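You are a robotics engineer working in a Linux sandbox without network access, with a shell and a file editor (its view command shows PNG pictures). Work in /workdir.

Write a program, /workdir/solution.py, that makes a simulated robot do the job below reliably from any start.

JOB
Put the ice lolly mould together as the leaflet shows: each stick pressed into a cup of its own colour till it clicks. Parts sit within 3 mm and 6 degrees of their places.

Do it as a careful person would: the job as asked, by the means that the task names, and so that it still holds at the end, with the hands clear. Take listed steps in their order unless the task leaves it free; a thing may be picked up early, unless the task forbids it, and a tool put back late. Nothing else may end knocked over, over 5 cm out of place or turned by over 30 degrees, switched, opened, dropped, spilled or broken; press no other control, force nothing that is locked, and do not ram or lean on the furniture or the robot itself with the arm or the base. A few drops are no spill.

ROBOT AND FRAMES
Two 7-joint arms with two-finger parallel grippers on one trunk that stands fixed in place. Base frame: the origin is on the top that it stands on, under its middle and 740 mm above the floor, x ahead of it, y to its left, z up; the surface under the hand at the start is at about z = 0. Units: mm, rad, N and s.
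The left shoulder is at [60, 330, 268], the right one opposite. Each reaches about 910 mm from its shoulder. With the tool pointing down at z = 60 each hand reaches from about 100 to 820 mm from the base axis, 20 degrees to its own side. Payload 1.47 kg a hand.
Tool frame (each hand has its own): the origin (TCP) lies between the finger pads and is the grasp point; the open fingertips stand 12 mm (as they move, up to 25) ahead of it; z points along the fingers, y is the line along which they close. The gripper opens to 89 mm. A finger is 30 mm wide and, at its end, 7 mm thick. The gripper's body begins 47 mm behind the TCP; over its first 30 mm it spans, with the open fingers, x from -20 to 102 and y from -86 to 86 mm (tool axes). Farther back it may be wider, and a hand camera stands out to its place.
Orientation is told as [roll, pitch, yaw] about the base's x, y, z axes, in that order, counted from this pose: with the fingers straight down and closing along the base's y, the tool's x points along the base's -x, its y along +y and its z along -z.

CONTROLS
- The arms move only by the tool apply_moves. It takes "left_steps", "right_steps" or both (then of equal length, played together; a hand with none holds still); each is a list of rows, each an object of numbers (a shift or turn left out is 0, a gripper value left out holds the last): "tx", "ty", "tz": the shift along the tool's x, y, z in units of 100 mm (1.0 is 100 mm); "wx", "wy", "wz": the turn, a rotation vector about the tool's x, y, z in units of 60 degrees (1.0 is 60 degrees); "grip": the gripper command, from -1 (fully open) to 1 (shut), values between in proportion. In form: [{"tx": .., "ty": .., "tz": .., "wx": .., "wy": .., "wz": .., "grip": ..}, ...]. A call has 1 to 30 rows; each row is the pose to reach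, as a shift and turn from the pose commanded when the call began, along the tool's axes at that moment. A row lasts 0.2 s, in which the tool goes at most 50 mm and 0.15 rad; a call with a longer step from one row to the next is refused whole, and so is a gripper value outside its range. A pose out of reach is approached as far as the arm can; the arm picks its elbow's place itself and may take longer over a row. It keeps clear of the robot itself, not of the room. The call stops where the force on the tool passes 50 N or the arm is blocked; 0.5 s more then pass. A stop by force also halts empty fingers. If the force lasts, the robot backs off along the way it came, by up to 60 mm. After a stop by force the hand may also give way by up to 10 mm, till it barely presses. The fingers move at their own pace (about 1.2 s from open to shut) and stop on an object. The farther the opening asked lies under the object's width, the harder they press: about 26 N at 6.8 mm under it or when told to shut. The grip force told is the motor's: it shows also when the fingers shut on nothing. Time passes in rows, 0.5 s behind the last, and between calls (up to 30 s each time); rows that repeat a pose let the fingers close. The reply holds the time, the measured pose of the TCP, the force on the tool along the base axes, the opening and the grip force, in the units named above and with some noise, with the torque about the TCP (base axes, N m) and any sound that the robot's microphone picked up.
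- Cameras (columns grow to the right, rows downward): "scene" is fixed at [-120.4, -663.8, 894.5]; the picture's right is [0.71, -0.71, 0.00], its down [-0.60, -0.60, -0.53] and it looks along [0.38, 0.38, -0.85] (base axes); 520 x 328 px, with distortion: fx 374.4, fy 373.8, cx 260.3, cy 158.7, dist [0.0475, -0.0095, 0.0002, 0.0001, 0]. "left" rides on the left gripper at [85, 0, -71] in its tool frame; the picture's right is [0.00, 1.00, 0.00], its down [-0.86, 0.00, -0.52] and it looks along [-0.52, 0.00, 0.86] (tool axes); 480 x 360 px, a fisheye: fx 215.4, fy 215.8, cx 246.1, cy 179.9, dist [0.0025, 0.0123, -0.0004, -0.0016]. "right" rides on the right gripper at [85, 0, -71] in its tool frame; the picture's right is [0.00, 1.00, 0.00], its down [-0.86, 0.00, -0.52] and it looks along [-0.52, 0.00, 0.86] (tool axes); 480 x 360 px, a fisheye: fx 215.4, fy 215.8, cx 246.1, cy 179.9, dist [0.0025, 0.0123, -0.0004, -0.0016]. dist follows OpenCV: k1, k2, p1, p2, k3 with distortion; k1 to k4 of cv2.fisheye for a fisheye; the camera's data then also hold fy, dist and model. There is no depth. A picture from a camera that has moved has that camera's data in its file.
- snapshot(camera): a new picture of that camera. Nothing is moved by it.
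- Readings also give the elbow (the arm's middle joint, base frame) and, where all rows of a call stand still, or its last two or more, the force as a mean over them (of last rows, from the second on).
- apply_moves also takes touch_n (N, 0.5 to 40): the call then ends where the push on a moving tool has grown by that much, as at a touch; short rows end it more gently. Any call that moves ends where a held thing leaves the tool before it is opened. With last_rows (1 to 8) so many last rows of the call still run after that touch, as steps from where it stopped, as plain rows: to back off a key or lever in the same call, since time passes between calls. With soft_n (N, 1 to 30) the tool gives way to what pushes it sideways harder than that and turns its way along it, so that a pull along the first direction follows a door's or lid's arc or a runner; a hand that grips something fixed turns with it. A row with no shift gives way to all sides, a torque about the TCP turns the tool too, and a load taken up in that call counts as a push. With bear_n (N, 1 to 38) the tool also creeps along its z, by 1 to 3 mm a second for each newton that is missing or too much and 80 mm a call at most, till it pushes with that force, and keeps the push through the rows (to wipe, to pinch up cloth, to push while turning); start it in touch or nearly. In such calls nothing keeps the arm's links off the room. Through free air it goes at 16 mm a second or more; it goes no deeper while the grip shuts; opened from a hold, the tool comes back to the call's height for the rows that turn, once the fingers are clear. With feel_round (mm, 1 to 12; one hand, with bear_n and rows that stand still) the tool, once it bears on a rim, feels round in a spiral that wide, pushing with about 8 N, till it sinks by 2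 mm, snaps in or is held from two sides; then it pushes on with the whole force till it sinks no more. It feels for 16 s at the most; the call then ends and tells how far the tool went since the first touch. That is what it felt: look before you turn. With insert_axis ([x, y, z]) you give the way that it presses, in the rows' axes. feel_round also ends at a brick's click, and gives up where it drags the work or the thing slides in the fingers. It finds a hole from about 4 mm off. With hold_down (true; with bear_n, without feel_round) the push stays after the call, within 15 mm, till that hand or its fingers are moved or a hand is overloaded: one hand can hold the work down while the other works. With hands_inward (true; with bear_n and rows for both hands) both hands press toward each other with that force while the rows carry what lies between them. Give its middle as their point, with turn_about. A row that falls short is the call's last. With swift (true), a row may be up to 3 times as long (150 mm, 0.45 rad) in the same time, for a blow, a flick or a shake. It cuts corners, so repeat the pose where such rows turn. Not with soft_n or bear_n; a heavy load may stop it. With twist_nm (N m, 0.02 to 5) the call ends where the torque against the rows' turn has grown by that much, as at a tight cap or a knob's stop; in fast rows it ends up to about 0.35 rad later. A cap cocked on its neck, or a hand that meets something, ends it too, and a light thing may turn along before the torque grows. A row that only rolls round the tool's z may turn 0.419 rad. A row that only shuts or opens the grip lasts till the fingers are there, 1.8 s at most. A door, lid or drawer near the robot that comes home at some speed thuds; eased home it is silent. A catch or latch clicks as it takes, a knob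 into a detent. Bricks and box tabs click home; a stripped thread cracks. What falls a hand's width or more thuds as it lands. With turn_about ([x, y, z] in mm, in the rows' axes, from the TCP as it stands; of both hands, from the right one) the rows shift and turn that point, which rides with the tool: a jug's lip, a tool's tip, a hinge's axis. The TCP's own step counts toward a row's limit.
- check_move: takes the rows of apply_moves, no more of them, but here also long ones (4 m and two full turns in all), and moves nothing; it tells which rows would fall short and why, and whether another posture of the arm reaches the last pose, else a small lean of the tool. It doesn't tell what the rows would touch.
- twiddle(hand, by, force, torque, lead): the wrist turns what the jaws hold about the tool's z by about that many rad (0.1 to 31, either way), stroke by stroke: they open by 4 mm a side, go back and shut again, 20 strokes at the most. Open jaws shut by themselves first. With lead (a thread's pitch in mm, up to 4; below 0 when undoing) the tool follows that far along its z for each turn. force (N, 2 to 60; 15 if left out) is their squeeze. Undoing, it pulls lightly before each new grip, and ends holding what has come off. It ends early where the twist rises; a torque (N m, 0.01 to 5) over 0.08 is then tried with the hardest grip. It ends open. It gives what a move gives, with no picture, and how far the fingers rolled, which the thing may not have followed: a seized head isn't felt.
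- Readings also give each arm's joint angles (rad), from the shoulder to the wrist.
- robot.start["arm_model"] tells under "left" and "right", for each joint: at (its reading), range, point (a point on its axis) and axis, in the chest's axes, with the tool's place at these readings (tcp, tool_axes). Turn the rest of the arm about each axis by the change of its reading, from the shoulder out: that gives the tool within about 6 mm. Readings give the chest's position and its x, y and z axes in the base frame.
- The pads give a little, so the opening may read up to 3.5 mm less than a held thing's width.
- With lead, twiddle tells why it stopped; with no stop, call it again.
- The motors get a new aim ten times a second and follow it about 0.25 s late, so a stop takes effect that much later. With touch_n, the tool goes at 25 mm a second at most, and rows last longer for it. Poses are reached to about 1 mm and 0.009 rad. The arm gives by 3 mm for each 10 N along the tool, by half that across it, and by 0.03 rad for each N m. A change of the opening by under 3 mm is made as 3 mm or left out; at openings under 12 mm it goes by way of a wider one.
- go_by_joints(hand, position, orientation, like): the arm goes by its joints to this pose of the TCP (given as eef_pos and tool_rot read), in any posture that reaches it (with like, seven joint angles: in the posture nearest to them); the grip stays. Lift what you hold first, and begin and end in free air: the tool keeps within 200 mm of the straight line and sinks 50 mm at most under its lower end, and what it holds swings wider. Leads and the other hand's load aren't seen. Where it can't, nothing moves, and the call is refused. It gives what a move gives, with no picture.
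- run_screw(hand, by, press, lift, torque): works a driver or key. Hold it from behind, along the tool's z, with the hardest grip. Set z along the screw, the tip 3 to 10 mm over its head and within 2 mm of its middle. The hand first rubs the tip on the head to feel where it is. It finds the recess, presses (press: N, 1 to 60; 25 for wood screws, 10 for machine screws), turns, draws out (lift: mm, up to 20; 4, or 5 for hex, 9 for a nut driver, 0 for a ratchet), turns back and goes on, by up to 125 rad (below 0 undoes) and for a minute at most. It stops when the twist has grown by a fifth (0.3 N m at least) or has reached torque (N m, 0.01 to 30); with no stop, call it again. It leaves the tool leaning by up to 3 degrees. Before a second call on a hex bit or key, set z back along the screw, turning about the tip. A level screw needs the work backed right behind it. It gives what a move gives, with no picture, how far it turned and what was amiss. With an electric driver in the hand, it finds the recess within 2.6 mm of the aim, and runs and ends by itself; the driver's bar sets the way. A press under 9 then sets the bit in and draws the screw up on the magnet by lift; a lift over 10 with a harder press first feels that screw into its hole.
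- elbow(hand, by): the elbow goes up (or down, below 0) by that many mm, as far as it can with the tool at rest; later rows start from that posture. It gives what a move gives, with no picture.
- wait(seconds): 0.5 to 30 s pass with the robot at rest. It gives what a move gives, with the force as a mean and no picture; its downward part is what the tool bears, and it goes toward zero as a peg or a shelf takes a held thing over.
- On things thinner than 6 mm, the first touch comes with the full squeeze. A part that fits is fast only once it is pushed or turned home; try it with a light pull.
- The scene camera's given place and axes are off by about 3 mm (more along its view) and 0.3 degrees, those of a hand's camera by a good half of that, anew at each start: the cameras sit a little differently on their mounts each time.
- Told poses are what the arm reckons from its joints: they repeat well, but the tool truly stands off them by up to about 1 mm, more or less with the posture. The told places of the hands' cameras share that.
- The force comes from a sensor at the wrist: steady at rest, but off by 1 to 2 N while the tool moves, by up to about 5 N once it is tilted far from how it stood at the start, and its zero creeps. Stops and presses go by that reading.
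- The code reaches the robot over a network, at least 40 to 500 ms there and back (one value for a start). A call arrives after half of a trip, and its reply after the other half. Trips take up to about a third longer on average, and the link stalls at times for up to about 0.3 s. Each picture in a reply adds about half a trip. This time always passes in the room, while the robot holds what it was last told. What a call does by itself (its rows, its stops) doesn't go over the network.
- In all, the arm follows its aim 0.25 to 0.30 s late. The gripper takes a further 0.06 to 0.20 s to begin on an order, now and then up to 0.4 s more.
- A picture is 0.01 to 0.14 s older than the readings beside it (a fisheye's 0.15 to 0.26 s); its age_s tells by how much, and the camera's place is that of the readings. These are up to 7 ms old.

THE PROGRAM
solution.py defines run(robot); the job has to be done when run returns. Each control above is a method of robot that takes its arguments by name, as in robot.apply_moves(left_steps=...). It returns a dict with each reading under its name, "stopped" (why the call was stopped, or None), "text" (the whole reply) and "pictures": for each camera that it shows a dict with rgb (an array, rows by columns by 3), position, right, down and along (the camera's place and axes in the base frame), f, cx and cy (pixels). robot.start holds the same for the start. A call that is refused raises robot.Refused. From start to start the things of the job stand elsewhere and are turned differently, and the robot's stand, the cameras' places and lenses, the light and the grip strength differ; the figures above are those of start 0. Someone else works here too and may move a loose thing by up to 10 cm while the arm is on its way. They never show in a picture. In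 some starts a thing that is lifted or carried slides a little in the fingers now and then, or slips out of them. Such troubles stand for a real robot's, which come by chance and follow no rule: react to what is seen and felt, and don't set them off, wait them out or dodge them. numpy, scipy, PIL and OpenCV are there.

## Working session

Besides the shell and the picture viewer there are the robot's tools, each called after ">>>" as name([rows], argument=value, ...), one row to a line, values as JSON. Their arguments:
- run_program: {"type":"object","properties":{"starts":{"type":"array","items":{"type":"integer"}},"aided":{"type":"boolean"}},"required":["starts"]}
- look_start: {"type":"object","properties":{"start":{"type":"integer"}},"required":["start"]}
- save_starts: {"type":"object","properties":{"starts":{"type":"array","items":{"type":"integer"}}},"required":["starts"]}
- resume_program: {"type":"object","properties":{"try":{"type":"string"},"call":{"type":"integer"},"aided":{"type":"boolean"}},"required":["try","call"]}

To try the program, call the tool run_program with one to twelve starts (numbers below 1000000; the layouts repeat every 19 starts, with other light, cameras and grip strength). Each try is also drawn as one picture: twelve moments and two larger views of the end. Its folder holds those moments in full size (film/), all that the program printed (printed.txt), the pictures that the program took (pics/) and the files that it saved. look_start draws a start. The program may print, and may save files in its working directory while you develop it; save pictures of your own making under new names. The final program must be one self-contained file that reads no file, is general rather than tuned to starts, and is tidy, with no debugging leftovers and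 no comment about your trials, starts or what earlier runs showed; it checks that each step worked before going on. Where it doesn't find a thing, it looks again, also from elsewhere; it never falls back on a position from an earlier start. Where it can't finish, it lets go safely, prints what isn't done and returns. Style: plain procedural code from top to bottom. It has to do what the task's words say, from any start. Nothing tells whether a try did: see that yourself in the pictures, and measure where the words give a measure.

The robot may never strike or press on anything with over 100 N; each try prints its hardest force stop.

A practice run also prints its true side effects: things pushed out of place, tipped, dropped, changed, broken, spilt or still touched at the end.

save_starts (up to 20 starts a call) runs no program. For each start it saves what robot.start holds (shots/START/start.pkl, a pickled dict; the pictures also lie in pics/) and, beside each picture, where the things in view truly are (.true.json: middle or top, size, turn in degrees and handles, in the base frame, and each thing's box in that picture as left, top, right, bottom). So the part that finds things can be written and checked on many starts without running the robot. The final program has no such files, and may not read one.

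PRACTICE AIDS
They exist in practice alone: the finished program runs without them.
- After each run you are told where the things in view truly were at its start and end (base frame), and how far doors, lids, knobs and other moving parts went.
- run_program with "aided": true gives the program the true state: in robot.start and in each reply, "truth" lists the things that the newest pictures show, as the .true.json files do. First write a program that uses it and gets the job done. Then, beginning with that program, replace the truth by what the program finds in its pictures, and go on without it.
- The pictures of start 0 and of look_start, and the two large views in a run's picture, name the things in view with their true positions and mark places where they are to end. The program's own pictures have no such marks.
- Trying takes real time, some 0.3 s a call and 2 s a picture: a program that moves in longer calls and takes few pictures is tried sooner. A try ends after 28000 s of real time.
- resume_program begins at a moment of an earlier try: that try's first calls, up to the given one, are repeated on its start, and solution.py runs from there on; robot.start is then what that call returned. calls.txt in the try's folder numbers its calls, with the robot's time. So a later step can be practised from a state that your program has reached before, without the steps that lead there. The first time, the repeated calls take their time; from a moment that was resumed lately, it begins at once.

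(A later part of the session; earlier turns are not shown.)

>>> run_program(starts=[100,101,102,103,104,105,106,107,108,109,110,111])

```text
start 100: the program ran to its end; ended at 868 s after 451 calls; force stops 0; side effects: none; picture: runs/025_start100/film.png
truly, at the start (base frame, mm): lolly rack middle [317.0, -186.0, 30.0], turned -11.0 degrees; purple lolly cup middle [221.0, -25.0, 46.0], turned -93.0 degrees; orange lolly cup middle [305.0, 8.0, 46.0], turned 11.0 degrees; green lolly cup middle [227.0, 116.0, 46.0], turned 105.0 degrees; green lolly cup middle [327.0, -59.0, 46.0], turned 72.0 degrees; orange lolly cup middle [387.0, -60.0, 38.0], turned -86.0 degrees; purple lolly cup middle [322.0, 117.0, 46.0], turned -90.0 degrees; purple lolly stick middle [283.0, -444.0, 26.0], turned 161.0 degrees; orange lolly stick middle [220.0, -398.0, 53.0], turned 0.0 degrees; green lolly stick middle [210.0, -588.0, 18.0], turned -130.0 degrees; green lolly stick middle [374.0, -402.0, 22.0], turned -166.0 degrees; orange lolly stick middle [342.0, -518.0, 54.0], turned -145.0 degrees; purple lolly stick middle [242.0, -455.0, 55.0], turned -90.0 degrees; lolly mould leaflet middle [555.0, -153.0, 133.0], turned -90.0 degrees; lolly cup board middle [282.0, 45.0, 4.0], turned -90.0 degrees; blue school t-shirt middle [500.0, 224.0, 32.0], its own corners (two of the hem, then the upper outer ends) [[421.0, 220.0, 1.0], [493.0, 228.0, 1.0], [549.0, 126.0, 1.0], [445.0, 301.0, 1.0]], the middle of its top edge [584.0, 202.0, 5.0], 20% lying open
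truly, at the end (base frame, mm): lolly rack middle [315.0, -187.0, 30.0], turned -11.0 degrees; purple lolly cup middle [381.0, -167.0, 46.0], turned -11.0 degrees; orange lolly cup middle [308.0, -219.0, 46.0], turned -10.0 degrees; green lolly cup middle [369.0, -231.0, 46.0], turned -11.0 degrees; green lolly cup middle [259.0, -144.0, 46.0], turned 169.0 degrees; orange lolly cup middle [320.0, -155.0, 46.0], turned -11.0 degrees; purple lolly cup middle [247.0, -207.0, 46.0], turned 169.0 degrees; purple lolly stick middle [247.0, -207.0, 75.0], turned 168.0 degrees; orange lolly stick middle [309.0, -219.0, 76.0], turned 169.0 degrees; green lolly stick middle [259.0, -144.0, 76.0], turned 169.0 degrees; green lolly stick middle [370.0, -231.0, 75.0], turned -11.0 degrees; orange lolly stick middle [320.0, -155.0, 75.0], turned 169.0 degrees; purple lolly stick middle [381.0, -167.0, 76.0], turned 169.0 degrees; lolly stick board middle [282.0, -455.0, 28.0], turned -90.0 degrees; blue school t-shirt middle [500.0, 224.0, 32.0], its own corners (two of the hem, then the upper outer ends) [[421.0, 220.0, 1.0], [493.0, 228.0, 1.0], [549.0, 126.0, 1.0], [445.0, 301.0, 1.0]], the middle of its top edge [584.0, 202.0, 5.0], 20% lying open
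The mould is put together.

start 101: the program ran to its end; ended at 875 s after 484 calls; force stops 0; side effects: none; picture: runs/025_start101/film.png
truly, at the start (base frame, mm): lolly rack middle [252.0, -216.0, 30.0], turned 81.0 degrees; purple lolly cup middle [264.0, -29.0, 46.0], turned -114.0 degrees; orange lolly cup middle [346.0, -48.0, 46.0], turned 92.0 degrees; green lolly cup middle [209.0, -43.0, 46.0], turned -87.0 degrees; green lolly cup middle [382.0, 36.0, 38.0], turned -7.0 degrees; orange lolly cup middle [259.0, 47.0, 46.0], turned 56.0 degrees; purple lolly cup middle [322.0, 117.0, 46.0], turned -90.0 degrees; purple lolly stick middle [376.0, -490.0, 21.0], turned -34.0 degrees; orange lolly stick middle [260.0, -380.0, 54.0], turned -56.0 degrees; green lolly stick middle [182.0, -558.0, 18.0], turned -164.0 degrees; green lolly stick middle [322.0, -383.0, 55.0], turned -90.0 degrees; orange lolly stick middle [350.0, -588.0, 18.0], turned -38.0 degrees; purple lolly stick middle [282.0, -466.0, 26.0], turned 175.0 degrees; lolly cup board middle [282.0, 45.0, 4.0], turned -90.0 degrees; lolly mould leaflet middle [559.0, -138.0, 133.0], turned -85.0 degrees
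truly, at the end (base frame, mm): lolly rack middle [253.0, -214.0, 30.0], turned 81.0 degrees; purple lolly cup middle [232.0, -147.0, 46.0], turned -100.0 degrees; orange lolly cup middle [285.0, -219.0, 46.0], turned 80.0 degrees; green lolly cup middle [211.0, -269.0, 46.0], turned 80.0 degrees; green lolly cup middle [296.0, -158.0, 46.0], turned -99.0 degrees; orange lolly cup middle [222.0, -208.0, 46.0], turned 80.0 degrees; purple lolly cup middle [275.0, -279.0, 46.0], turned 80.0 degrees; purple lolly stick middle [275.0, -280.0, 76.0], turned 80.0 degrees; orange lolly stick middle [285.0, -219.0, 76.0], turned -100.0 degrees; green lolly stick middle [211.0, -269.0, 76.0], turned 80.0 degrees; green lolly stick middle [296.0, -157.0, 76.0], turned 81.0 degrees; orange lolly stick middle [222.0, -208.0, 76.0], turned -100.0 degrees; purple lolly stick middle [232.0, -147.0, 76.0], turned 80.0 degrees; lolly stick board middle [282.0, -455.0, 28.0], turned -90.0 degrees; blue school t-shirt middle [500.0, 224.0, 32.0], its own corners (two of the hem, then the upper outer ends) [[421.0, 220.0, 1.0], [493.0, 228.0, 1.0], [549.0, 126.0, 1.0], [445.0, 301.0, 1.0]], the middle of its top edge [584.0, 202.0, 5.0], 20% lying open
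The mould is put together.

start 102: the program ran to its end; ended at 1061 s after 632 calls; force stops 0; side effects: none; picture: runs/025_start102/film.png
truly, at the start (base frame, mm): lolly rack middle [248.0, -238.0, 30.0], turned -3.0 degrees; purple lolly cup middle [245.0, -31.0, 46.0], turned -85.0 degrees; orange lolly cup middle [207.0, 34.0, 46.0], turned 76.0 degrees; green lolly cup middle [234.0, 113.0, 46.0], turned -85.0 degrees; green lolly cup middle [315.0, -45.0, 46.0], turned 105.0 degrees; orange lolly cup middle [383.0, -66.0, 38.0], turned 144.0 degrees; purple lolly cup middle [314.0, 119.0, 46.0], turned -85.0 degrees; purple lolly stick middle [332.0, -474.0, 55.0], turned -98.0 degrees; orange lolly stick middle [262.0, -392.0, 55.0], turned -98.0 degrees; green lolly stick middle [200.0, -551.0, 24.0], turned -141.0 degrees; green lolly stick middle [341.0, -402.0, 55.0], turned -98.0 degrees; orange lolly stick middle [364.0, -565.0, 24.0], turned -10.0 degrees; purple lolly stick middle [252.0, -463.0, 55.0], turned -98.0 degrees; lolly cup board middle [279.0, 44.0, 4.0], turned -85.0 degrees; lolly mould leaflet middle [535.0, -242.0, 133.0], turned -90.0 degrees; blue school t-shirt middle [500.0, 224.0, 32.0], its own corners (two of the hem, then the upper outer ends) [[421.0, 220.0, 1.0], [493.0, 228.0, 1.0], [549.0, 126.0, 1.0], [445.0, 301.0, 1.0]], the middle of its top edge [584.0, 202.0, 5.0], 20% lying open
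truly, at the end (base frame, mm): lolly rack middle [248.0, -239.0, 30.0], turned -4.0 degrees; purple lolly cup middle [312.0, -211.0, 46.0], turned -4.0 degrees; orange lolly cup middle [247.0, -272.0, 46.0], turned -4.0 degrees; green lolly cup middle [189.0, -204.0, 46.0], turned 176.0 degrees; green lolly cup middle [308.0, -276.0, 46.0], turned 176.0 degrees; orange lolly cup middle [250.0, -208.0, 46.0], turned 176.0 degrees; purple lolly cup middle [184.0, -267.0, 46.0], turned 176.0 degrees; purple lolly stick middle [312.0, -211.0, 75.0], turned -4.0 degrees; orange lolly stick middle [250.0, -208.0, 76.0], turned 176.0 degrees; green lolly stick middle [308.0, -276.0, 75.0], turned 177.0 degrees; green lolly stick middle [189.0, -204.0, 76.0], turned 176.0 degrees; orange lolly stick middle [247.0, -272.0, 75.0], turned 176.0 degrees; purple lolly stick middle [184.0, -267.0, 76.0], turned -3.0 degrees; lolly stick board middle [293.0, -468.0, 28.0], turned -97.0 degrees; blue school t-shirt middle [500.0, 224.0, 32.0], its own corners (two of the hem, then the upper outer ends) [[421.0, 220.0, 1.0], [493.0, 228.0, 1.0], [549.0, 126.0, 1.0], [445.0, 301.0, 1.0]], the middle of its top edge [584.0, 202.0, 5.0], 20% lying open
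The mould is put together.

start 103: the program ran to its end; ended at 879 s after 478 calls; force stops 0; side effects: none; picture: runs/025_start103/film.png
truly, at the start (base frame, mm): lolly rack middle [264.0, -177.0, 30.0], turned 1.0 degrees; purple lolly cup middle [253.0, 16.0, 46.0], turned 164.0 degrees; orange lolly cup middle [322.0, 45.0, 46.0], turned -90.0 degrees; green lolly cup middle [386.0, 74.0, 38.0], turned 68.0 degrees; green lolly cup middle [281.0, -50.0, 46.0], turned -1.0 degrees; orange lolly cup middle [375.0, -67.0, 38.0], turned 93.0 degrees; purple lolly cup middle [280.0, 115.0, 46.0], turned 79.0 degrees; purple lolly stick middle [350.0, -458.0, 51.0], turned 152.0 degrees; orange lolly stick middle [281.0, -354.0, 26.0], turned -143.0 degrees; green lolly stick middle [248.0, -529.0, 55.0], turned -88.0 degrees; green lolly stick middle [383.0, -377.0, 18.0], turned 160.0 degrees; orange lolly stick middle [372.0, -575.0, 22.0], turned -48.0 degrees; purple lolly stick middle [264.0, -442.0, 54.0], turned 5.0 degrees; lolly stick board middle [285.0, -456.0, 28.0], turned -88.0 degrees; lolly mould leaflet middle [541.0, -136.0, 133.0], turned -93.0 degrees; lolly cup board middle [282.0, 45.0, 4.0], turned -90.0 degrees
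truly, at the end (base frame, mm): lolly rack middle [265.0, -179.0, 30.0], turned 2.0 degrees; purple lolly cup middle [325.0, -145.0, 46.0], turned -178.0 degrees; orange lolly cup middle [264.0, -147.0, 46.0], turned 2.0 degrees; green lolly cup middle [202.0, -149.0, 46.0], turned -178.0 degrees; green lolly cup middle [327.0, -209.0, 46.0], turned 2.0 degrees; orange lolly cup middle [265.0, -211.0, 46.0], turned -178.0 degrees; purple lolly cup middle [204.0, -213.0, 46.0], turned -178.0 degrees; purple lolly stick middle [325.0, -145.0, 75.0], turned -178.0 degrees; orange lolly stick middle [264.0, -147.0, 75.0], turned -178.0 degrees; green lolly stick middle [327.0, -209.0, 76.0], turned 2.0 degrees; green lolly stick middle [202.0, -149.0, 75.0], turned 2.0 degrees; orange lolly stick middle [266.0, -211.0, 75.0], turned -178.0 degrees; purple lolly stick middle [203.0, -213.0, 76.0], turned 2.0 degrees; lolly stick board middle [285.0, -456.0, 28.0], turned -88.0 degrees; blue school t-shirt middle [500.0, 224.0, 32.0], its own corners (two of the hem, then the upper outer ends) [[421.0, 220.0, 1.0], [493.0, 228.0, 1.0], [549.0, 126.0, 1.0], [445.0, 301.0, 1.0]], the middle of its top edge [584.0, 202.0, 5.0], 20% lying open
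The mould is put together.

start 104: the program ran to its end; ended at 706 s after 441 calls; force stops 0; side effects: none; picture: runs/025_start104/film.png
truly, at the start (base frame, mm): lolly rack middle [292.0, -140.0, 30.0], turned 170.0 degrees; purple lolly cup middle [314.0, 7.0, 46.0], turned -42.0 degrees; orange lolly cup middle [241.0, 6.0, 46.0], turned -177.0 degrees; green lolly cup middle [231.0, 141.0, 46.0], turned -14.0 degrees; green lolly cup middle [384.0, 154.0, 38.0], turned 91.0 degrees; orange lolly cup middle [270.0, 86.0, 46.0], turned -5.0 degrees; purple lolly cup middle [335.0, 165.0, 46.0], turned -94.0 degrees; purple lolly stick middle [378.0, -409.0, 21.0], turned -27.0 degrees; orange lolly stick middle [242.0, -333.0, 55.0], turned -90.0 degrees; green lolly stick middle [189.0, -396.0, 22.0], turned -165.0 degrees; green lolly stick middle [322.0, -333.0, 55.0], turned -90.0 degrees; orange lolly stick middle [336.0, -472.0, 54.0], turned -103.0 degrees; purple lolly stick middle [281.0, -408.0, 26.0], turned -23.0 degrees; lolly mould leaflet middle [552.0, -115.0, 133.0], turned -84.0 degrees; lolly stick board middle [282.0, -405.0, 28.0], turned -90.0 degrees; lolly cup board middle [290.0, 96.0, 4.0], turned -94.0 degrees
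truly, at the end (base frame, mm): lolly rack middle [293.0, -136.0, 30.0], turned 171.0 degrees; purple lolly cup middle [360.0, -115.0, 46.0], turned -9.0 degrees; orange lolly cup middle [298.0, -104.0, 46.0], turned 170.0 degrees; green lolly cup middle [238.0, -94.0, 46.0], turned -9.0 degrees; green lolly cup middle [349.0, -178.0, 46.0], turned 171.0 degrees; orange lolly cup middle [288.0, -167.0, 46.0], turned -9.0 degrees; purple lolly cup middle [227.0, -158.0, 46.0], turned -9.0 degrees; purple lolly stick middle [360.0, -115.0, 75.0], turned 170.0 degrees; orange lolly stick middle [288.0, -167.0, 76.0], turned 170.0 degrees; green lolly stick middle [349.0, -178.0, 76.0], turned 170.0 degrees; green lolly stick middle [238.0, -94.0, 76.0], turned 170.0 degrees; orange lolly stick middle [298.0, -104.0, 76.0], turned -10.0 degrees; purple lolly stick middle [228.0, -158.0, 75.0], turned 171.0 degrees; lolly stick board middle [282.0, -405.0, 28.0], turned -90.0 degrees; blue school t-shirt middle [500.0, 274.0, 32.0], its own corners (two of the hem, then the upper outer ends) [[421.0, 270.0, 1.0], [493.0, 278.0, 1.0], [549.0, 176.0, 1.0], [445.0, 351.0, 1.0]], the middle of its top edge [584.0, 252.0, 5.0], 20% lying open
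The mould is put together.

start 105: the program ran to its end; ended at 784 s after 480 calls; force stops 0; side effects: none; picture: runs/025_start105/film.png
truly, at the start (base frame, mm): lolly rack middle [267.0, -161.0, 30.0], turned 179.0 degrees; purple lolly cup middle [222.0, 54.0, 46.0], turned -99.0 degrees; orange lolly cup middle [312.0, 113.0, 46.0], turned -99.0 degrees; green lolly cup middle [385.0, 156.0, 38.0], turned -14.0 degrees; green lolly cup middle [362.0, 32.0, 38.0], turned -134.0 degrees; orange lolly cup middle [233.0, 126.0, 46.0], turned -99.0 degrees; purple lolly cup middle [323.0, 184.0, 46.0], turned -99.0 degrees; purple lolly stick middle [307.0, -355.0, 55.0], turned -90.0 degrees; orange lolly stick middle [227.0, -283.0, 55.0], turned -90.0 degrees; green lolly stick middle [258.0, -449.0, 26.0], turned 127.0 degrees; green lolly stick middle [307.0, -283.0, 55.0], turned -90.0 degrees; orange lolly stick middle [361.0, -484.0, 18.0], turned 82.0 degrees; purple lolly stick middle [227.0, -355.0, 55.0], turned -90.0 degrees; lolly mould leaflet middle [521.0, -158.0, 133.0], turned -94.0 degrees; lolly stick board middle [267.0, -355.0, 28.0], turned -90.0 degrees; lolly cup board middle [273.0, 119.0, 4.0], turned -99.0 degrees
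truly, at the end (base frame, mm): lolly rack middle [271.0, -157.0, 30.0], turned 178.0 degrees; purple lolly cup middle [334.0, -128.0, 46.0], turned 177.0 degrees; orange lolly cup middle [272.0, -125.0, 46.0], turned -2.0 degrees; green lolly cup middle [331.0, -192.0, 46.0], turned -2.0 degrees; green lolly cup middle [210.0, -122.0, 46.0], turned 178.0 degrees; orange lolly cup middle [270.0, -189.0, 46.0], turned -2.0 degrees; purple lolly cup middle [208.0, -187.0, 46.0], turned 178.0 degrees; purple lolly stick middle [335.0, -128.0, 76.0], turned -3.0 degrees; orange lolly stick middle [272.0, -125.0, 76.0], turned 178.0 degrees; green lolly stick middle [332.0, -192.0, 75.0], turned 178.0 degrees; green lolly stick middle [211.0, -122.0, 76.0], turned -2.0 degrees; orange lolly stick middle [269.0, -189.0, 76.0], turned 178.0 degrees; purple lolly stick middle [208.0, -187.0, 75.0], turned -3.0 degrees; blue school t-shirt middle [500.0, 324.0, 32.0], its own corners (two of the hem, then the upper outer ends) [[421.0, 319.0, 1.0], [493.0, 328.0, 1.0], [549.0, 226.0, 1.0], [445.0, 401.0, 1.0]], the middle of its top edge [584.0, 302.0, 5.0], 20% lying open; lolly stick board middle [267.0, -355.0, 28.0], turned -90.0 degrees; lolly cup board middle [273.0, 119.0, 4.0], turned -99.0 degrees
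The mould is put together.

start 106: the program ran to its end; ended at 1024 s after 537 calls; force stops 0; side effects: none; picture: runs/025_start106/film.png
truly, at the start (base frame, mm): lolly rack middle [251.0, -215.0, 30.0], turned -81.0 degrees; purple lolly cup middle [242.0, -27.0, 46.0], turned -90.0 degrees; orange lolly cup middle [385.0, 31.0, 38.0], turned 147.0 degrees; green lolly cup middle [284.0, 51.0, 46.0], turned -78.0 degrees; green lolly cup middle [300.0, -58.0, 46.0], turned -68.0 degrees; orange lolly cup middle [382.0, -58.0, 38.0], turned -113.0 degrees; purple lolly cup middle [322.0, 117.0, 46.0], turned -90.0 degrees; purple lolly stick middle [322.0, -455.0, 55.0], turned -90.0 degrees; orange lolly stick middle [242.0, -383.0, 55.0], turned -90.0 degrees; green lolly stick middle [229.0, -597.0, 18.0], turned -113.0 degrees; green lolly stick middle [322.0, -383.0, 55.0], turned -90.0 degrees; orange lolly stick middle [291.0, -550.0, 26.0], turned -131.0 degrees; purple lolly stick middle [242.0, -455.0, 55.0], turned -90.0 degrees; lolly mould leaflet middle [558.0, -146.0, 133.0], turned -86.0 degrees; lolly cup board middle [282.0, 45.0, 4.0], turned -90.0 degrees; blue school t-shirt middle [500.0, 224.0, 32.0], its own corners (two of the hem, then the upper outer ends) [[421.0, 220.0, 1.0], [493.0, 228.0, 1.0], [549.0, 126.0, 1.0], [445.0, 301.0, 1.0]], the middle of its top edge [584.0, 202.0, 5.0], 20% lying open
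truly, at the end (base frame, mm): lolly rack middle [251.0, -215.0, 30.0], turned -81.0 degrees; purple lolly cup middle [209.0, -158.0, 46.0], turned -81.0 degrees; orange lolly cup middle [282.0, -210.0, 46.0], turned 99.0 degrees; green lolly cup middle [272.0, -148.0, 46.0], turned -81.0 degrees; green lolly cup middle [229.0, -281.0, 46.0], turned -81.0 degrees; orange lolly cup middle [218.0, -220.0, 46.0], turned -81.0 degrees; purple lolly cup middle [291.0, -270.0, 46.0], turned -81.0 degrees; purple lolly stick middle [291.0, -270.0, 76.0], turned -80.0 degrees; orange lolly stick middle [282.0, -210.0, 77.0], turned -80.0 degrees; green lolly stick middle [229.0, -281.0, 76.0], turned -81.0 degrees; green lolly stick middle [272.0, -148.0, 76.0], turned -81.0 degrees; orange lolly stick middle [218.0, -220.0, 75.0], turned 99.0 degrees; purple lolly stick middle [208.0, -158.0, 76.0], turned 99.0 degrees; lolly stick board middle [283.0, -455.0, 28.0], turned -90.0 degrees; blue school t-shirt middle [500.0, 224.0, 32.0], its own corners (two of the hem, then the upper outer ends) [[421.0, 220.0, 1.0], [493.0, 228.0, 1.0], [549.0, 126.0, 1.0], [445.0, 301.0, 1.0]], the middle of its top edge [584.0, 202.0, 5.0], 20% lying open
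The mould is put together.

start 107: the program ran to its end; ended at 872 s after 514 calls; force stops 0; side effects: none; picture: runs/025_start107/film.png
truly, at the start (base frame, mm): lolly rack middle [267.0, -258.0, 30.0], turned 173.0 degrees; purple lolly cup middle [147.0, -19.0, 14.0], turned -108.0 degrees; orange lolly cup middle [312.0, 31.0, 46.0], turned -85.0 degrees; green lolly cup middle [227.0, 96.0, 46.0], turned -85.0 degrees; green lolly cup middle [376.0, -33.0, 38.0], turned 142.0 degrees; orange lolly cup middle [232.0, 25.0, 46.0], turned -85.0 degrees; purple lolly cup middle [279.0, -55.0, 46.0], turned 144.0 degrees; purple lolly stick middle [340.0, -455.0, 54.0], turned 77.0 degrees; orange lolly stick middle [242.0, -383.0, 55.0], turned -90.0 degrees; green lolly stick middle [192.0, -534.0, 22.0], turned -31.0 degrees; green lolly stick middle [322.0, -383.0, 55.0], turned -90.0 degrees; orange lolly stick middle [362.0, -560.0, 18.0], turned 108.0 degrees; purple lolly stick middle [242.0, -455.0, 55.0], turned -90.0 degrees; lolly mould leaflet middle [542.0, -218.0, 133.0], turned -85.0 degrees; lolly stick board middle [282.0, -455.0, 28.0], turned -90.0 degrees; lolly cup board middle [272.0, 28.0, 4.0], turned -85.0 degrees
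truly, at the end (base frame, mm): lolly rack middle [274.0, -253.0, 30.0], turned 174.0 degrees; purple lolly cup middle [209.0, -277.0, 46.0], turned -7.0 degrees; orange lolly cup middle [278.0, -221.0, 46.0], turned -6.0 degrees; green lolly cup middle [332.0, -291.0, 46.0], turned 173.0 degrees; green lolly cup middle [216.0, -215.0, 46.0], turned 174.0 degrees; orange lolly cup middle [271.0, -285.0, 46.0], turned 174.0 degrees; purple lolly cup middle [340.0, -228.0, 46.0], turned 173.0 degrees; purple lolly stick middle [340.0, -228.0, 76.0], turned 174.0 degrees; orange lolly stick middle [278.0, -222.0, 76.0], turned -6.0 degrees; green lolly stick middle [332.0, -291.0, 76.0], turned -7.0 degrees; green lolly stick middle [217.0, -215.0, 76.0], turned -6.0 degrees; orange lolly stick middle [272.0, -285.0, 75.0], turned 173.0 degrees; purple lolly stick middle [209.0, -277.0, 75.0], turned -7.0 degrees; lolly stick board middle [282.0, -455.0, 28.0], turned -90.0 degrees; blue school t-shirt middle [500.0, 224.0, 32.0], its own corners (two of the hem, then the upper outer ends) [[421.0, 219.0, 1.0], [493.0, 228.0, 1.0], [549.0, 126.0, 1.0], [445.0, 301.0, 1.0]], the middle of its top edge [584.0, 202.0, 5.0], 20% lying open
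The mould is put together.

start 108: the program ran to its end; ended at 973 s after 458 calls; force stops 0; side effects: none; picture: runs/025_start108/film.png
truly, at the start (base frame, mm): lolly rack middle [282.0, -205.0, 30.0], turned -90.0 degrees; purple lolly cup middle [241.0, -57.0, 46.0], turned 51.0 degrees; orange lolly cup middle [408.0, 32.0, 14.0], turned 119.0 degrees; green lolly cup middle [274.0, 115.0, 46.0], turned -69.0 degrees; green lolly cup middle [336.0, -24.0, 46.0], turned -86.0 degrees; orange lolly cup middle [235.0, 38.0, 46.0], turned 44.0 degrees; purple lolly cup middle [326.0, 120.0, 46.0], turned -86.0 degrees; purple lolly stick middle [322.0, -455.0, 55.0], turned -90.0 degrees; orange lolly stick middle [242.0, -383.0, 55.0], turned -90.0 degrees; green lolly stick middle [202.0, -595.0, 18.0], turned -113.0 degrees; green lolly stick middle [299.0, -347.0, 17.0], turned 180.0 degrees; orange lolly stick middle [281.0, -528.0, 26.0], turned 3.0 degrees; purple lolly stick middle [242.0, -455.0, 55.0], turned -90.0 degrees; lolly mould leaflet middle [555.0, -188.0, 133.0], turned -88.0 degrees; lolly cup board middle [292.0, 45.0, 4.0], turned -86.0 degrees; blue school t-shirt middle [500.0, 224.0, 32.0], its own corners (two of the hem, then the upper outer ends) [[421.0, 219.0, 1.0], [493.0, 228.0, 1.0], [549.0, 126.0, 1.0], [445.0, 301.0, 1.0]], the middle of its top edge [584.0, 202.0, 5.0], 20% lying open
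truly, at the end (base frame, mm): lolly rack middle [284.0, -205.0, 30.0], turned -89.0 degrees; purple lolly cup middle [317.0, -267.0, 46.0], turned 91.0 degrees; orange lolly cup middle [252.0, -205.0, 46.0], turned -89.0 degrees; green lolly cup middle [253.0, -268.0, 46.0], turned -89.0 degrees; green lolly cup middle [314.0, -143.0, 46.0], turned -89.0 degrees; orange lolly cup middle [315.0, -204.0, 46.0], turned 91.0 degrees; purple lolly cup middle [251.0, -144.0, 46.0], turned -89.0 degrees; purple lolly stick middle [317.0, -266.0, 76.0], turned 91.0 degrees; orange lolly stick middle [315.0, -204.0, 76.0], turned -89.0 degrees; green lolly stick middle [314.0, -144.0, 76.0], turned 92.0 degrees; green lolly stick middle [253.0, -268.0, 75.0], turned 91.0 degrees; orange lolly stick middle [252.0, -206.0, 76.0], turned -89.0 degrees; purple lolly stick middle [251.0, -144.0, 75.0], turned 91.0 degrees; lolly stick board middle [282.0, -455.0, 28.0], turned -90.0 degrees; blue school t-shirt middle [500.0, 224.0, 32.0], its own corners (two of the hem, then the upper outer ends) [[421.0, 219.0, 1.0], [493.0, 228.0, 1.0], [549.0, 126.0, 1.0], [445.0, 301.0, 1.0]], the middle of its top edge [584.0, 202.0, 5.0], 20% lying open
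The mould is put together.

start 109: the program ran to its end; ended at 729 s after 473 calls; force stops 0; side effects: none; picture: runs/025_start109/film.png
truly, at the start (base frame, mm): lolly rack middle [247.0, -213.0, 30.0], turned 41.0 degrees; purple lolly cup middle [385.0, 52.0, 38.0], turned 48.0 degrees; orange lolly cup middle [210.0, -19.0, 46.0], turned 87.0 degrees; green lolly cup middle [265.0, -33.0, 46.0], turned 73.0 degrees; green lolly cup middle [354.0, -53.0, 46.0], turned 70.0 degrees; orange lolly cup middle [230.0, 49.0, 46.0], turned -10.0 degrees; purple lolly cup middle [261.0, 115.0, 46.0], turned -167.0 degrees; purple lolly stick middle [321.0, -464.0, 55.0], turned -94.0 degrees; orange lolly stick middle [246.0, -387.0, 55.0], turned -94.0 degrees; green lolly stick middle [237.0, -530.0, 55.0], turned -94.0 degrees; green lolly stick middle [326.0, -392.0, 55.0], turned -94.0 degrees; orange lolly stick middle [274.0, -577.0, 18.0], turned -3.0 degrees; purple lolly stick middle [242.0, -458.0, 55.0], turned -94.0 degrees; lolly mould leaflet middle [500.0, -262.0, 133.0], turned -89.0 degrees; lolly cup board middle [282.0, 45.0, 4.0], turned -90.0 degrees
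truly, at the end (base frame, mm): lolly rack middle [246.0, -209.0, 30.0], turned 41.0 degrees; purple lolly cup middle [271.0, -144.0, 46.0], turned -139.0 degrees; orange lolly cup middle [225.0, -184.0, 46.0], turned -139.0 degrees; green lolly cup middle [178.0, -225.0, 46.0], turned 41.0 degrees; green lolly cup middle [314.0, -193.0, 46.0], turned 41.0 degrees; orange lolly cup middle [267.0, -233.0, 46.0], turned 41.0 degrees; purple lolly cup middle [220.0, -273.0, 46.0], turned -139.0 degrees; purple lolly stick middle [220.0, -273.0, 75.0], turned 41.0 degrees; orange lolly stick middle [267.0, -233.0, 76.0], turned 41.0 degrees; green lolly stick middle [314.0, -192.0, 76.0], turned 41.0 degrees; green lolly stick middle [177.0, -225.0, 75.0], turned -139.0 degrees; orange lolly stick middle [225.0, -184.0, 76.0], turned -139.0 degrees; purple lolly stick middle [271.0, -144.0, 75.0], turned -139.0 degrees; lolly stick board middle [282.0, -461.0, 28.0], turned -94.0 degrees; lolly mould leaflet middle [500.0, -262.0, 133.0], turned -89.0 degrees
The mould is put together.

start 110: the program ran to its end; ended at 1110 s after 611 calls; force stops 0; side effects: none; picture: runs/025_start110/film.png
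truly, at the start (base frame, mm): lolly rack middle [287.0, -219.0, 30.0], turned 22.0 degrees; purple lolly cup middle [224.0, -64.0, 46.0], turned 167.0 degrees; orange lolly cup middle [353.0, 51.0, 46.0], turned 71.0 degrees; green lolly cup middle [242.0, 117.0, 46.0], turned -90.0 degrees; green lolly cup middle [397.0, -9.0, 14.0], turned 135.0 degrees; orange lolly cup middle [259.0, 13.0, 46.0], turned -40.0 degrees; purple lolly cup middle [322.0, 117.0, 46.0], turned -90.0 degrees; purple lolly stick middle [322.0, -455.0, 55.0], turned -90.0 degrees; orange lolly stick middle [242.0, -383.0, 55.0], turned -90.0 degrees; green lolly stick middle [270.0, -556.0, 26.0], turned 114.0 degrees; green lolly stick middle [286.0, -389.0, 26.0], turned -18.0 degrees; orange lolly stick middle [322.0, -527.0, 55.0], turned -90.0 degrees; purple lolly stick middle [242.0, -455.0, 55.0], turned -90.0 degrees; lolly mould leaflet middle [539.0, -247.0, 133.0], turned -85.0 degrees; blue school t-shirt middle [500.0, 224.0, 32.0], its own corners (two of the hem, then the upper outer ends) [[421.0, 219.0, 1.0], [493.0, 228.0, 1.0], [549.0, 126.0, 1.0], [445.0, 301.0, 1.0]], the middle of its top edge [584.0, 202.0, 5.0], 20% lying open; lolly cup board middle [282.0, 45.0, 4.0], turned -90.0 degrees
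truly, at the end (base frame, mm): lolly rack middle [288.0, -218.0, 30.0], turned 21.0 degrees; purple lolly cup middle [334.0, -165.0, 46.0], turned 21.0 degrees; orange lolly cup middle [299.0, -247.0, 46.0], turned -159.0 degrees; green lolly cup middle [357.0, -226.0, 46.0], turned -159.0 degrees; green lolly cup middle [218.0, -209.0, 46.0], turned 20.0 degrees; orange lolly cup middle [276.0, -188.0, 46.0], turned 20.0 degrees; purple lolly cup middle [241.0, -269.0, 46.0], turned -159.0 degrees; purple lolly stick middle [241.0, -269.0, 76.0], turned 21.0 degrees; orange lolly stick middle [276.0, -188.0, 75.0], turned 20.0 degrees; green lolly stick middle [357.0, -227.0, 76.0], turned -160.0 degrees; green lolly stick middle [218.0, -209.0, 76.0], turned 20.0 degrees; orange lolly stick middle [298.0, -247.0, 76.0], turned 20.0 degrees; purple lolly stick middle [334.0, -165.0, 75.0], turned 20.0 degrees; lolly stick board middle [281.0, -454.0, 28.0], turned -90.0 degrees; blue school t-shirt middle [500.0, 224.0, 32.0], its own corners (two of the hem, then the upper outer ends) [[421.0, 219.0, 1.0], [493.0, 228.0, 1.0], [549.0, 126.0, 1.0], [445.0, 301.0, 1.0]], the middle of its top edge [584.0, 202.0, 5.0], 20% lying open
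truly, parts that move: dial turns from 0 (shut) to 355 (open) degrees: 0 at the start, 0 to 0 on the way, 0 at the end
The mould is put together.

start 111: the program ran to its end; ended at 1637 s after 964 calls; force stops 0; side effects: none; picture: runs/025_start111/film.png
truly, at the start (base frame, mm): lolly rack middle [269.0, -226.0, 30.0], turned 167.0 degrees; purple lolly cup middle [185.0, -17.0, 46.0], turned -96.0 degrees; orange lolly cup middle [366.0, 49.0, 14.0], turned 109.0 degrees; green lolly cup middle [321.0, -54.0, 38.0], turned -112.0 degrees; green lolly cup middle [249.0, 1.0, 46.0], turned -63.0 degrees; orange lolly cup middle [166.0, 55.0, 46.0], turned 89.0 degrees; purple lolly cup middle [313.0, 107.0, 46.0], turned -104.0 degrees; purple lolly stick middle [230.0, -448.0, 27.0], turned -94.0 degrees; orange lolly stick middle [189.0, -386.0, 55.0], turned -91.0 degrees; green lolly stick middle [121.0, -518.0, 18.0], turned 159.0 degrees; green lolly stick middle [269.0, -388.0, 55.0], turned -91.0 degrees; orange lolly stick middle [297.0, -547.0, 26.0], turned 137.0 degrees; purple lolly stick middle [187.0, -458.0, 55.0], turned -87.0 degrees; lolly mould leaflet middle [499.0, -245.0, 133.0], turned -90.0 degrees; lolly cup board middle [233.0, 51.0, 4.0], turned -96.0 degrees; blue school t-shirt middle [450.0, 224.0, 32.0], its own corners (two of the hem, then the upper outer ends) [[371.0, 220.0, 1.0], [443.0, 228.0, 1.0], [499.0, 126.0, 1.0], [395.0, 301.0, 1.0]], the middle of its top edge [534.0, 202.0, 5.0], 20% lying open
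truly, at the end (base frame, mm): lolly rack middle [266.0, -234.0, 30.0], turned 169.0 degrees; purple lolly cup middle [333.0, -214.0, 46.0], turned 169.0 degrees; orange lolly cup middle [259.0, -265.0, 46.0], turned 169.0 degrees; green lolly cup middle [211.0, -190.0, 46.0], turned 169.0 degrees; green lolly cup middle [320.0, -277.0, 46.0], turned -11.0 degrees; orange lolly cup middle [272.0, -202.0, 46.0], turned -11.0 degrees; purple lolly cup middle [199.0, -253.0, 46.0], turned -11.0 degrees; purple lolly stick middle [198.0, -253.0, 76.0], turned -11.0 degrees; orange lolly stick middle [271.0, -202.0, 76.0], turned -11.0 degrees; green lolly stick middle [319.0, -277.0, 76.0], turned 169.0 degrees; green lolly stick middle [211.0, -190.0, 76.0], turned 169.0 degrees; orange lolly stick middle [259.0, -265.0, 75.0], turned -11.0 degrees; purple lolly stick middle [333.0, -214.0, 76.0], turned -11.0 degrees; lolly stick board middle [227.0, -459.0, 28.0], turned -91.0 degrees; blue school t-shirt middle [450.0, 224.0, 32.0], its own corners (two of the hem, then the upper outer ends) [[371.0, 220.0, 1.0], [443.0, 228.0, 1.0], [499.0, 126.0, 1.0], [395.0, 301.0, 1.0]], the middle of its top edge [534.0, 202.0, 5.0], 20% lying open; lolly mould leaflet middle [510.0, -288.0, 133.0], turned -71.0 degrees
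truly, parts that move: dial turns from 0 (shut) to 355 (open) degrees: 0 at the start, 0 to 0 on the way, 0 at the end; kitchen scale tare button slides from 0 (shut) to 2 (open) mm: -0 at the start, -0 to -0 on the way, -0 at the end
The mould is put together.
```

View /workdir/runs/025_start111/film.png

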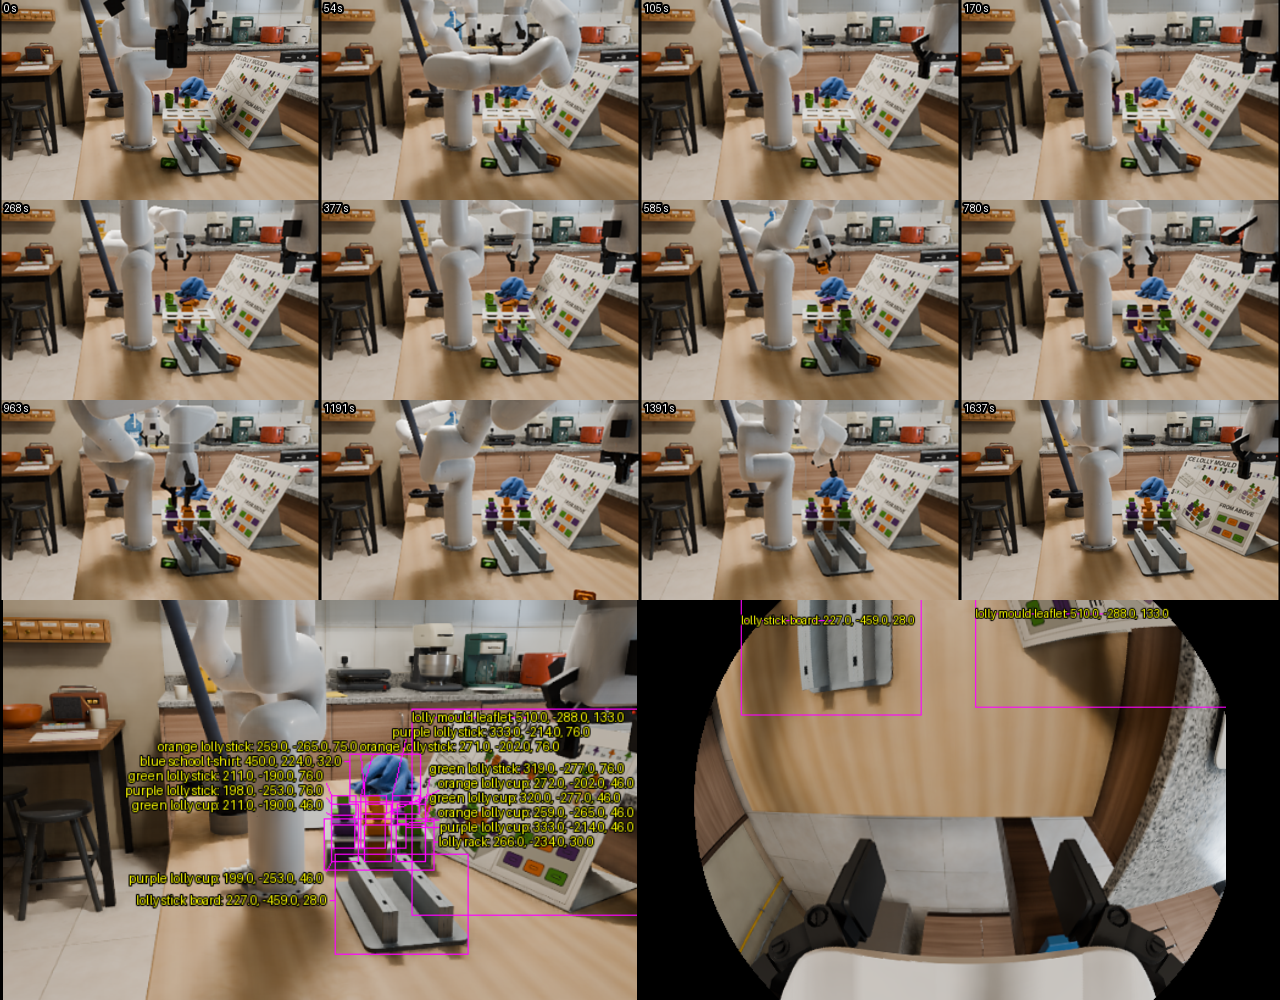

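```bash
cd /workdir; ls runs/025_start111 runs/025_start111/film; ls runs/025_start111/pics | wc -l; head -5 runs/025_start111/calls.txt | cut -c1-300; for s in 100 101 102 103 104 105 106 107 108 109 110 111; do echo $s $(grep -ci 'snap\b\|click' runs/025_start$s/calls.txt) $(grep -ci 'thud' runs/025_start$s/calls.txt)  $(grep -ci 'left the tool' runs/025_start$s/calls.txt); done; sed -n 80,140p dev/wrap.py
```

```text
runs/025_start111:
calls.txt
film
film.png
pics
printed.txt
solution.py

runs/025_start111/film:
00_0s.png
01_54s.png
02_105s.png
03_170s.png
04_268s.png
05_377s.png
06_585s.png
07_780s.png
08_963s.png
09_1191s.png
10_1391s.png
11_1637s.png
386
1 1.7 s check_move
2 4.4 s apply_moves
3 4.6 s check_move
4 6.6 s apply_moves
5 6.7 s snapshot
100 0 0 0
101 0 0 0
102 0 0 0
103 0 0 0
104 0 0 0
105 0 0 0
106 0 0 0
107 0 0 0
108 0 0 0
109 0 0 0
110 0 0 0
111 0 0 0
    def __init__(self, robot): self.r = robot; self.start = robot.start; self.Refused = robot.Refused
    def __getattr__(self, name):
        def call(**k):
            _L['calls'] += 1
            job = _L['job']
            if FAULT and name == 'apply_moves' and job and job['held'] and job['held']['hand'] + '_steps' in k and 'touch_n' not in k and 'bear_n' not in k:
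                key = job['held']['hand'] + '_steps'; rows = k[key]
                if len(rows) > 3 and 'grip' not in rows[0] and _L['faults'] < 4 and _RNG.random() < FAULT:
                    _L['faults'] += 1; n = max(1, int(len(rows) * _RNG.random() ** 0.4 + 0.5)); _L['calls'] += 2
                    r = self.r.apply_moves(**{key: rows[:n]}); self.r.apply_moves(**{key: [dict(grip=grip_value(job['held']['grasp']['width'] + 22))]})
                    _log('INJECTED DROP', r[job['held']['hand'] + '_eef_pos']); return self.r.apply_moves(**{key: [dict(grip=1.0)]})
            try: r = getattr(self.r, name)(**k)
            except self.r.Refused as e:
                _log('REFUSED', name, str(e)[:200]); raise
            if name == 'snapshot':
                job = _L['job']; h = k['camera']; _moved(r.get('truth')); _L['truth'] = r.get('truth')
                if h != 'scene':
                    pic = dict(r['pictures'][h]); pic['rgb'] = cv2.imencode('.png', pic['rgb'])[1]
                    _L['snaps'].append(dict(pic=pic, hand=h, tool=tool(job, h), gap=gap(job, h), truth=r.get('truth'), calls=_L['calls']))
            elif name == 'check_move':
                if 'every row is in reach' not in r: _log('check:', r['text'][:230].replace('\n', ' '))
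            else:
                hs = [h for h in HANDS if h + '_steps' in k or k.get('hand') == h]
                if name == 'go_by_joints': _log('go_by_joints', hs, _v(k['position'], 0), 'like', _v(k.get('like', [])), 'q', _v(r[hs[0] + '_joint angles']))
                if r.get('stopped') or 'heard' in r: _log('stop:' if r.get('stopped') else 'sound:', str(r.get('stopped'))[:70], r.get('heard', ''), [(r[h + '_eef_pos'], r[h + '_ft_force']) for h in hs])
            return r
        return call
_run = run
_MODEL = {'left': {'at': [0.84387, 0.13648, 0.0466, 1.49732, -0.00663, 1.50849, -2.25165], 'range': [[-3.05433, 3.05433], [-2.02458, 2.05949], [-3.05433, 3.05433], [-0.05236, 3.15905], [-3.05433, 3.05433], [-1.65806, 3.10669], [-3.05433, 3.05433]], 'point': [[60.0, 330.0, 0.0], [60.0, 330.0, 0.0], [86.5, 300.2, 290.3], [119.2, 259.8, 283.2], [337.7, -9.4, 339.0], [337.7, -9.4, 339.0], [385.5, -68.5, 241.9]], 'axis': [[0.0, 0.0, -1.0], [0.7472, 0.6646, 0.0], [-0.0904, 0.1017, -0.9907], [0.7771, 0.6294, -0.0063], [-0.6278, 0.7758, 0.0629], [0.7774, 0.6291, 0.0003], [0.0001, -0.0006, 1.0]], 'slides': [False, False, False, False, False, False, False], 'tcp': [385.5, -68.4, 92.1], 'tool_axes': [[-1.0, 0.0005, 0.0001], [0.0005, 1.0, 0.0006], [-0.0001, 0.0006, -1.0]]}, 'right': {'at': [-0.94736, -0.65502, 0.33877, 2.18166, 0.20316, 1.58563, 2.47121], 'range': [[-3.05433, 3.05433], [-2.02458, 2.05949], [-3.05433, 3.05433], [-0.05236, 3.15905], [-3.05433, 3.05433], [-1.65806, 3.10669], [-3.05433, 3.05433]], 'point': [[60.0, -330.0, 0.0], [60.0, -330.0, 0.0], [-44.2, -185.1, 232.4], [-7.1, -206.8, 262.5], [269.8, -406.9, 343.9], [269.8, -406.9, 343.9], [329.3, -454.3, 246.9]], 'axis': [[0.0, 0.0, 1.0], [0.8119, 0.5838, 0.0], [-0.3557, 0.4946, 0.793], [0.612, 0.7645, -0.2024],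 [0.7826, -0.6223, 0.0159], [0.6224, 0.7827, -0.0007], [0.0003, -0.0012, -1.0]], 'slides': [False, False, False, False, False, False, False], 'tcp': [329.3, -454.5, 97.1], 'tool_axes': [[-1.0, 0.0013, -0.0003], [0.0013, 1.0, -0.0012], [0.0003, -0.0012, -1.0]]}}
def run(robot):
    global _RNG; _RNG = np.random.default_rng(int(abs(robot.start['left_eef_pos'][0] * 1000 + robot.start['pictures'].get('scene', {}).get('f', 1) * 77)))
    robot.start.setdefault('arm_model', _MODEL)
    _L['f'] = open('log.txt', 'w'); t0 = _tm.process_time(); t1 = _tm.time()
    try: _run(_Robot(robot))
    except Exception: _log(_tb.format_exc()); print('EXCEPTION')
    _log('END cpu %.0f real %.0f' % (_tm.process_time() - t0, _tm.time() - t1), 'done', len(_L['job']['done']))
    _pk.dump(dict(snaps=_L['snaps'], states=_L['states']), open('rec.pkl', 'wb'))
```

```bash
cd /workdir/runs/025_start111; awk '$2>1380' calls.txt | awk '{printf "%s:%s:%s ", $1,$2,substr($4,1,5)} END{print ""}' | fold -w 220; ls pics | tail -70 | tr '\n' ' '; cat pics/$(ls pics | grep json | tail -1) | head -c 900; grep -v -E 'check_move$|apply_moves$|snapshot$' calls.txt | head -40
```

```text
816:1382.7:check 817:1387.7:apply 818:1387.8:check 819:1391.1:apply 820:1392.2:apply 821:1392.3:snaps 822:1392.5:snaps 823:1392.8:check 824:1393.6:apply 825:1396.3:apply 826:1397.7:apply 827:1399.0:apply 828:1400.7:apply
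 829:1400.9:snaps 830:1401.1:snaps 831:1401.4:check 832:1405.1:apply 833:1407.6:go_by 834:1407.8:check 835:1410.7:apply 836:1410.8:snaps 837:1412.3:apply 838:1414.4:apply 839:1417.5:apply 840:1419.4:apply 841:1421.2:appl
y 842:1422.1:apply 843:1423.7:apply 844:1425.2:apply 845:1426.5:apply 846:1426.8:check 847:1431.4:apply 848:1431.5:check 849:1436.4:apply 850:1437.8:apply 851:1438.7:apply 852:1442.4:apply 853:1444.3:apply 854:1446.1:app
ly 855:1447.0:apply 856:1448.4:apply 857:1448.6:check 858:1451.4:apply 859:1453.2:go_by 860:1453.4:check 861:1458.2:apply 862:1459.5:apply 863:1459.6:snaps 864:1459.9:check 865:1460.0:check 866:1460.1:check 867:1465.0:ap
ply 868:1469.8:apply 869:1471.7:apply 870:1471.8:snaps 871:1472.1:check 872:1473.5:apply 873:1473.6:snaps 874:1473.9:check 875:1477.9:apply 876:1484.5:go_by 877:1484.7:check 878:1487.8:apply 879:1487.9:snaps 880:1488.2:c
heck 881:1490.4:apply 882:1490.5:snaps 883:1490.8:check 884:1492.3:apply 885:1492.4:snaps 886:1502.0:check 887:1505.0:apply 888:1506.7:apply 889:1510.5:apply 890:1512.3:apply 891:1514.2:apply 892:1515.0:apply 893:1516.4:
apply 894:1516.7:check 895:1520.5:apply 896:1520.6:snaps 897:1520.9:check 898:1524.3:apply 899:1524.5:snaps 900:1524.8:check 901:1529.0:apply 902:1529.2:snaps 903:1529.5:check 904:1532.9:apply 905:1533.0:snaps 906:1535.0
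:check 907:1535.1:check 908:1535.2:check 909:1540.2:apply 910:1544.2:apply 911:1544.3:snaps 912:1544.6:check 913:1548.1:apply 914:1548.2:snaps 915:1548.5:check 916:1550.6:apply 917:1550.8:check 918:1553.2:apply 919:1553.
3:snaps 920:1553.6:check 921:1553.7:check 922:1553.9:check 923:1554.0:check 924:1555.3:apply 925:1561.7:go_by 926:1561.8:check 927:1563.0:apply 928:1563.2:snaps 929:1563.4:check 930:1564.9:apply 931:1565.0:snaps 932:1565
.3:check 933:1569.3:apply 934:1575.9:go_by 935:1576.1:check 936:1580.9:apply 937:1582.2:apply 938:1582.3:snaps 939:1582.6:check 940:1584.0:apply 941:1584.1:snaps 942:1584.4:check 943:1585.9:apply 944:1586.0:snaps 945:161
0.2:check 946:1613.4:apply 947:1614.2:apply 948:1618.3:apply 949:1620.1:apply 950:1622.0:apply 951:1622.8:apply 952:1624.2:apply 953:1624.4:check 954:1627.1:apply 955:1627.2:snaps 956:1627.5:check 957:1629.9:apply 958:16
30.0:snaps 959:1631.1:check 960:1633.9:apply 961:1636.6:go_by 
806_right.json 806_right.png 809_right.json 809_right.png 812_right.json 812_right.png 818_right.json 818_right.png 824_right.json 824_right.png 825_left.json 825_left.png 832_right.json 832_right.png 833_left.json 833_left.png 838_left.json 838_left.png 859_right.json 859_right.png 862_right.json 862_right.png 865_right.json 865_right.png 868_right.json 868_right.png 871_right.json 871_right.png 877_right.json 877_right.png 884_right.json 884_right.png 885_left.json 885_left.png 892_right.json 892_right.png 893_left.json 893_left.png 899_left.json 899_left.png 926_left.json 926_left.png 934_left.json 934_left.png 937_left.json 937_left.png 943_right.json 943_right.png 946_right.json 946_right.png 949_right.json 949_right.png 960_right.json 960_right.png 963_right.json 963_right.png 966_right.json 966_right.png 969_right.json 969_right.png 976_right.json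 976_right.png 979_right.json 979_right.png 984_left.json 984_left.png 993_left.json 993_left.png 996_left.json 996_left.png {"position": [224.0, -149.9, 328.7], "right": [-0.0054, 1.0, 0.0005], "down": [0.8549, 0.0044, 0.5188], "along": [0.5188, 0.0032, -0.8549], "f": 215.4, "cx": 246.1, "cy": 179.9, "fy": 215.8, "dist": [0.0025, 0.0123, -0.0004, -0.0016], "model": "fisheye", "age_s": 0.202}14 22.8 s go_by_joints
41 59.6 s go_by_joints
58 105.4 s go_by_joints
179 308.0 s go_by_joints
362 590.2 s wait
376 615.5 s go_by_joints
436 716.6 s go_by_joints
449 749.0 s go_by_joints
467 787.9 s go_by_joints
495 828.4 s go_by_joints
571 952.4 s go_by_joints
614 1034.3 s go_by_joints
617 1044.4 s go_by_joints
693 1170.2 s wait
702 1183.0 s go_by_joints
711 1197.3 s go_by_joints
726 1217.6 s go_by_joints
742 1262.1 s go_by_joints
833 1407.6 s go_by_joints
859 1453.2 s go_by_joints
876 1484.5 s go_by_joints
925 1561.7 s go_by_joints
934 1575.9 s go_by_joints
961 1636.6 s go_by_joints
```

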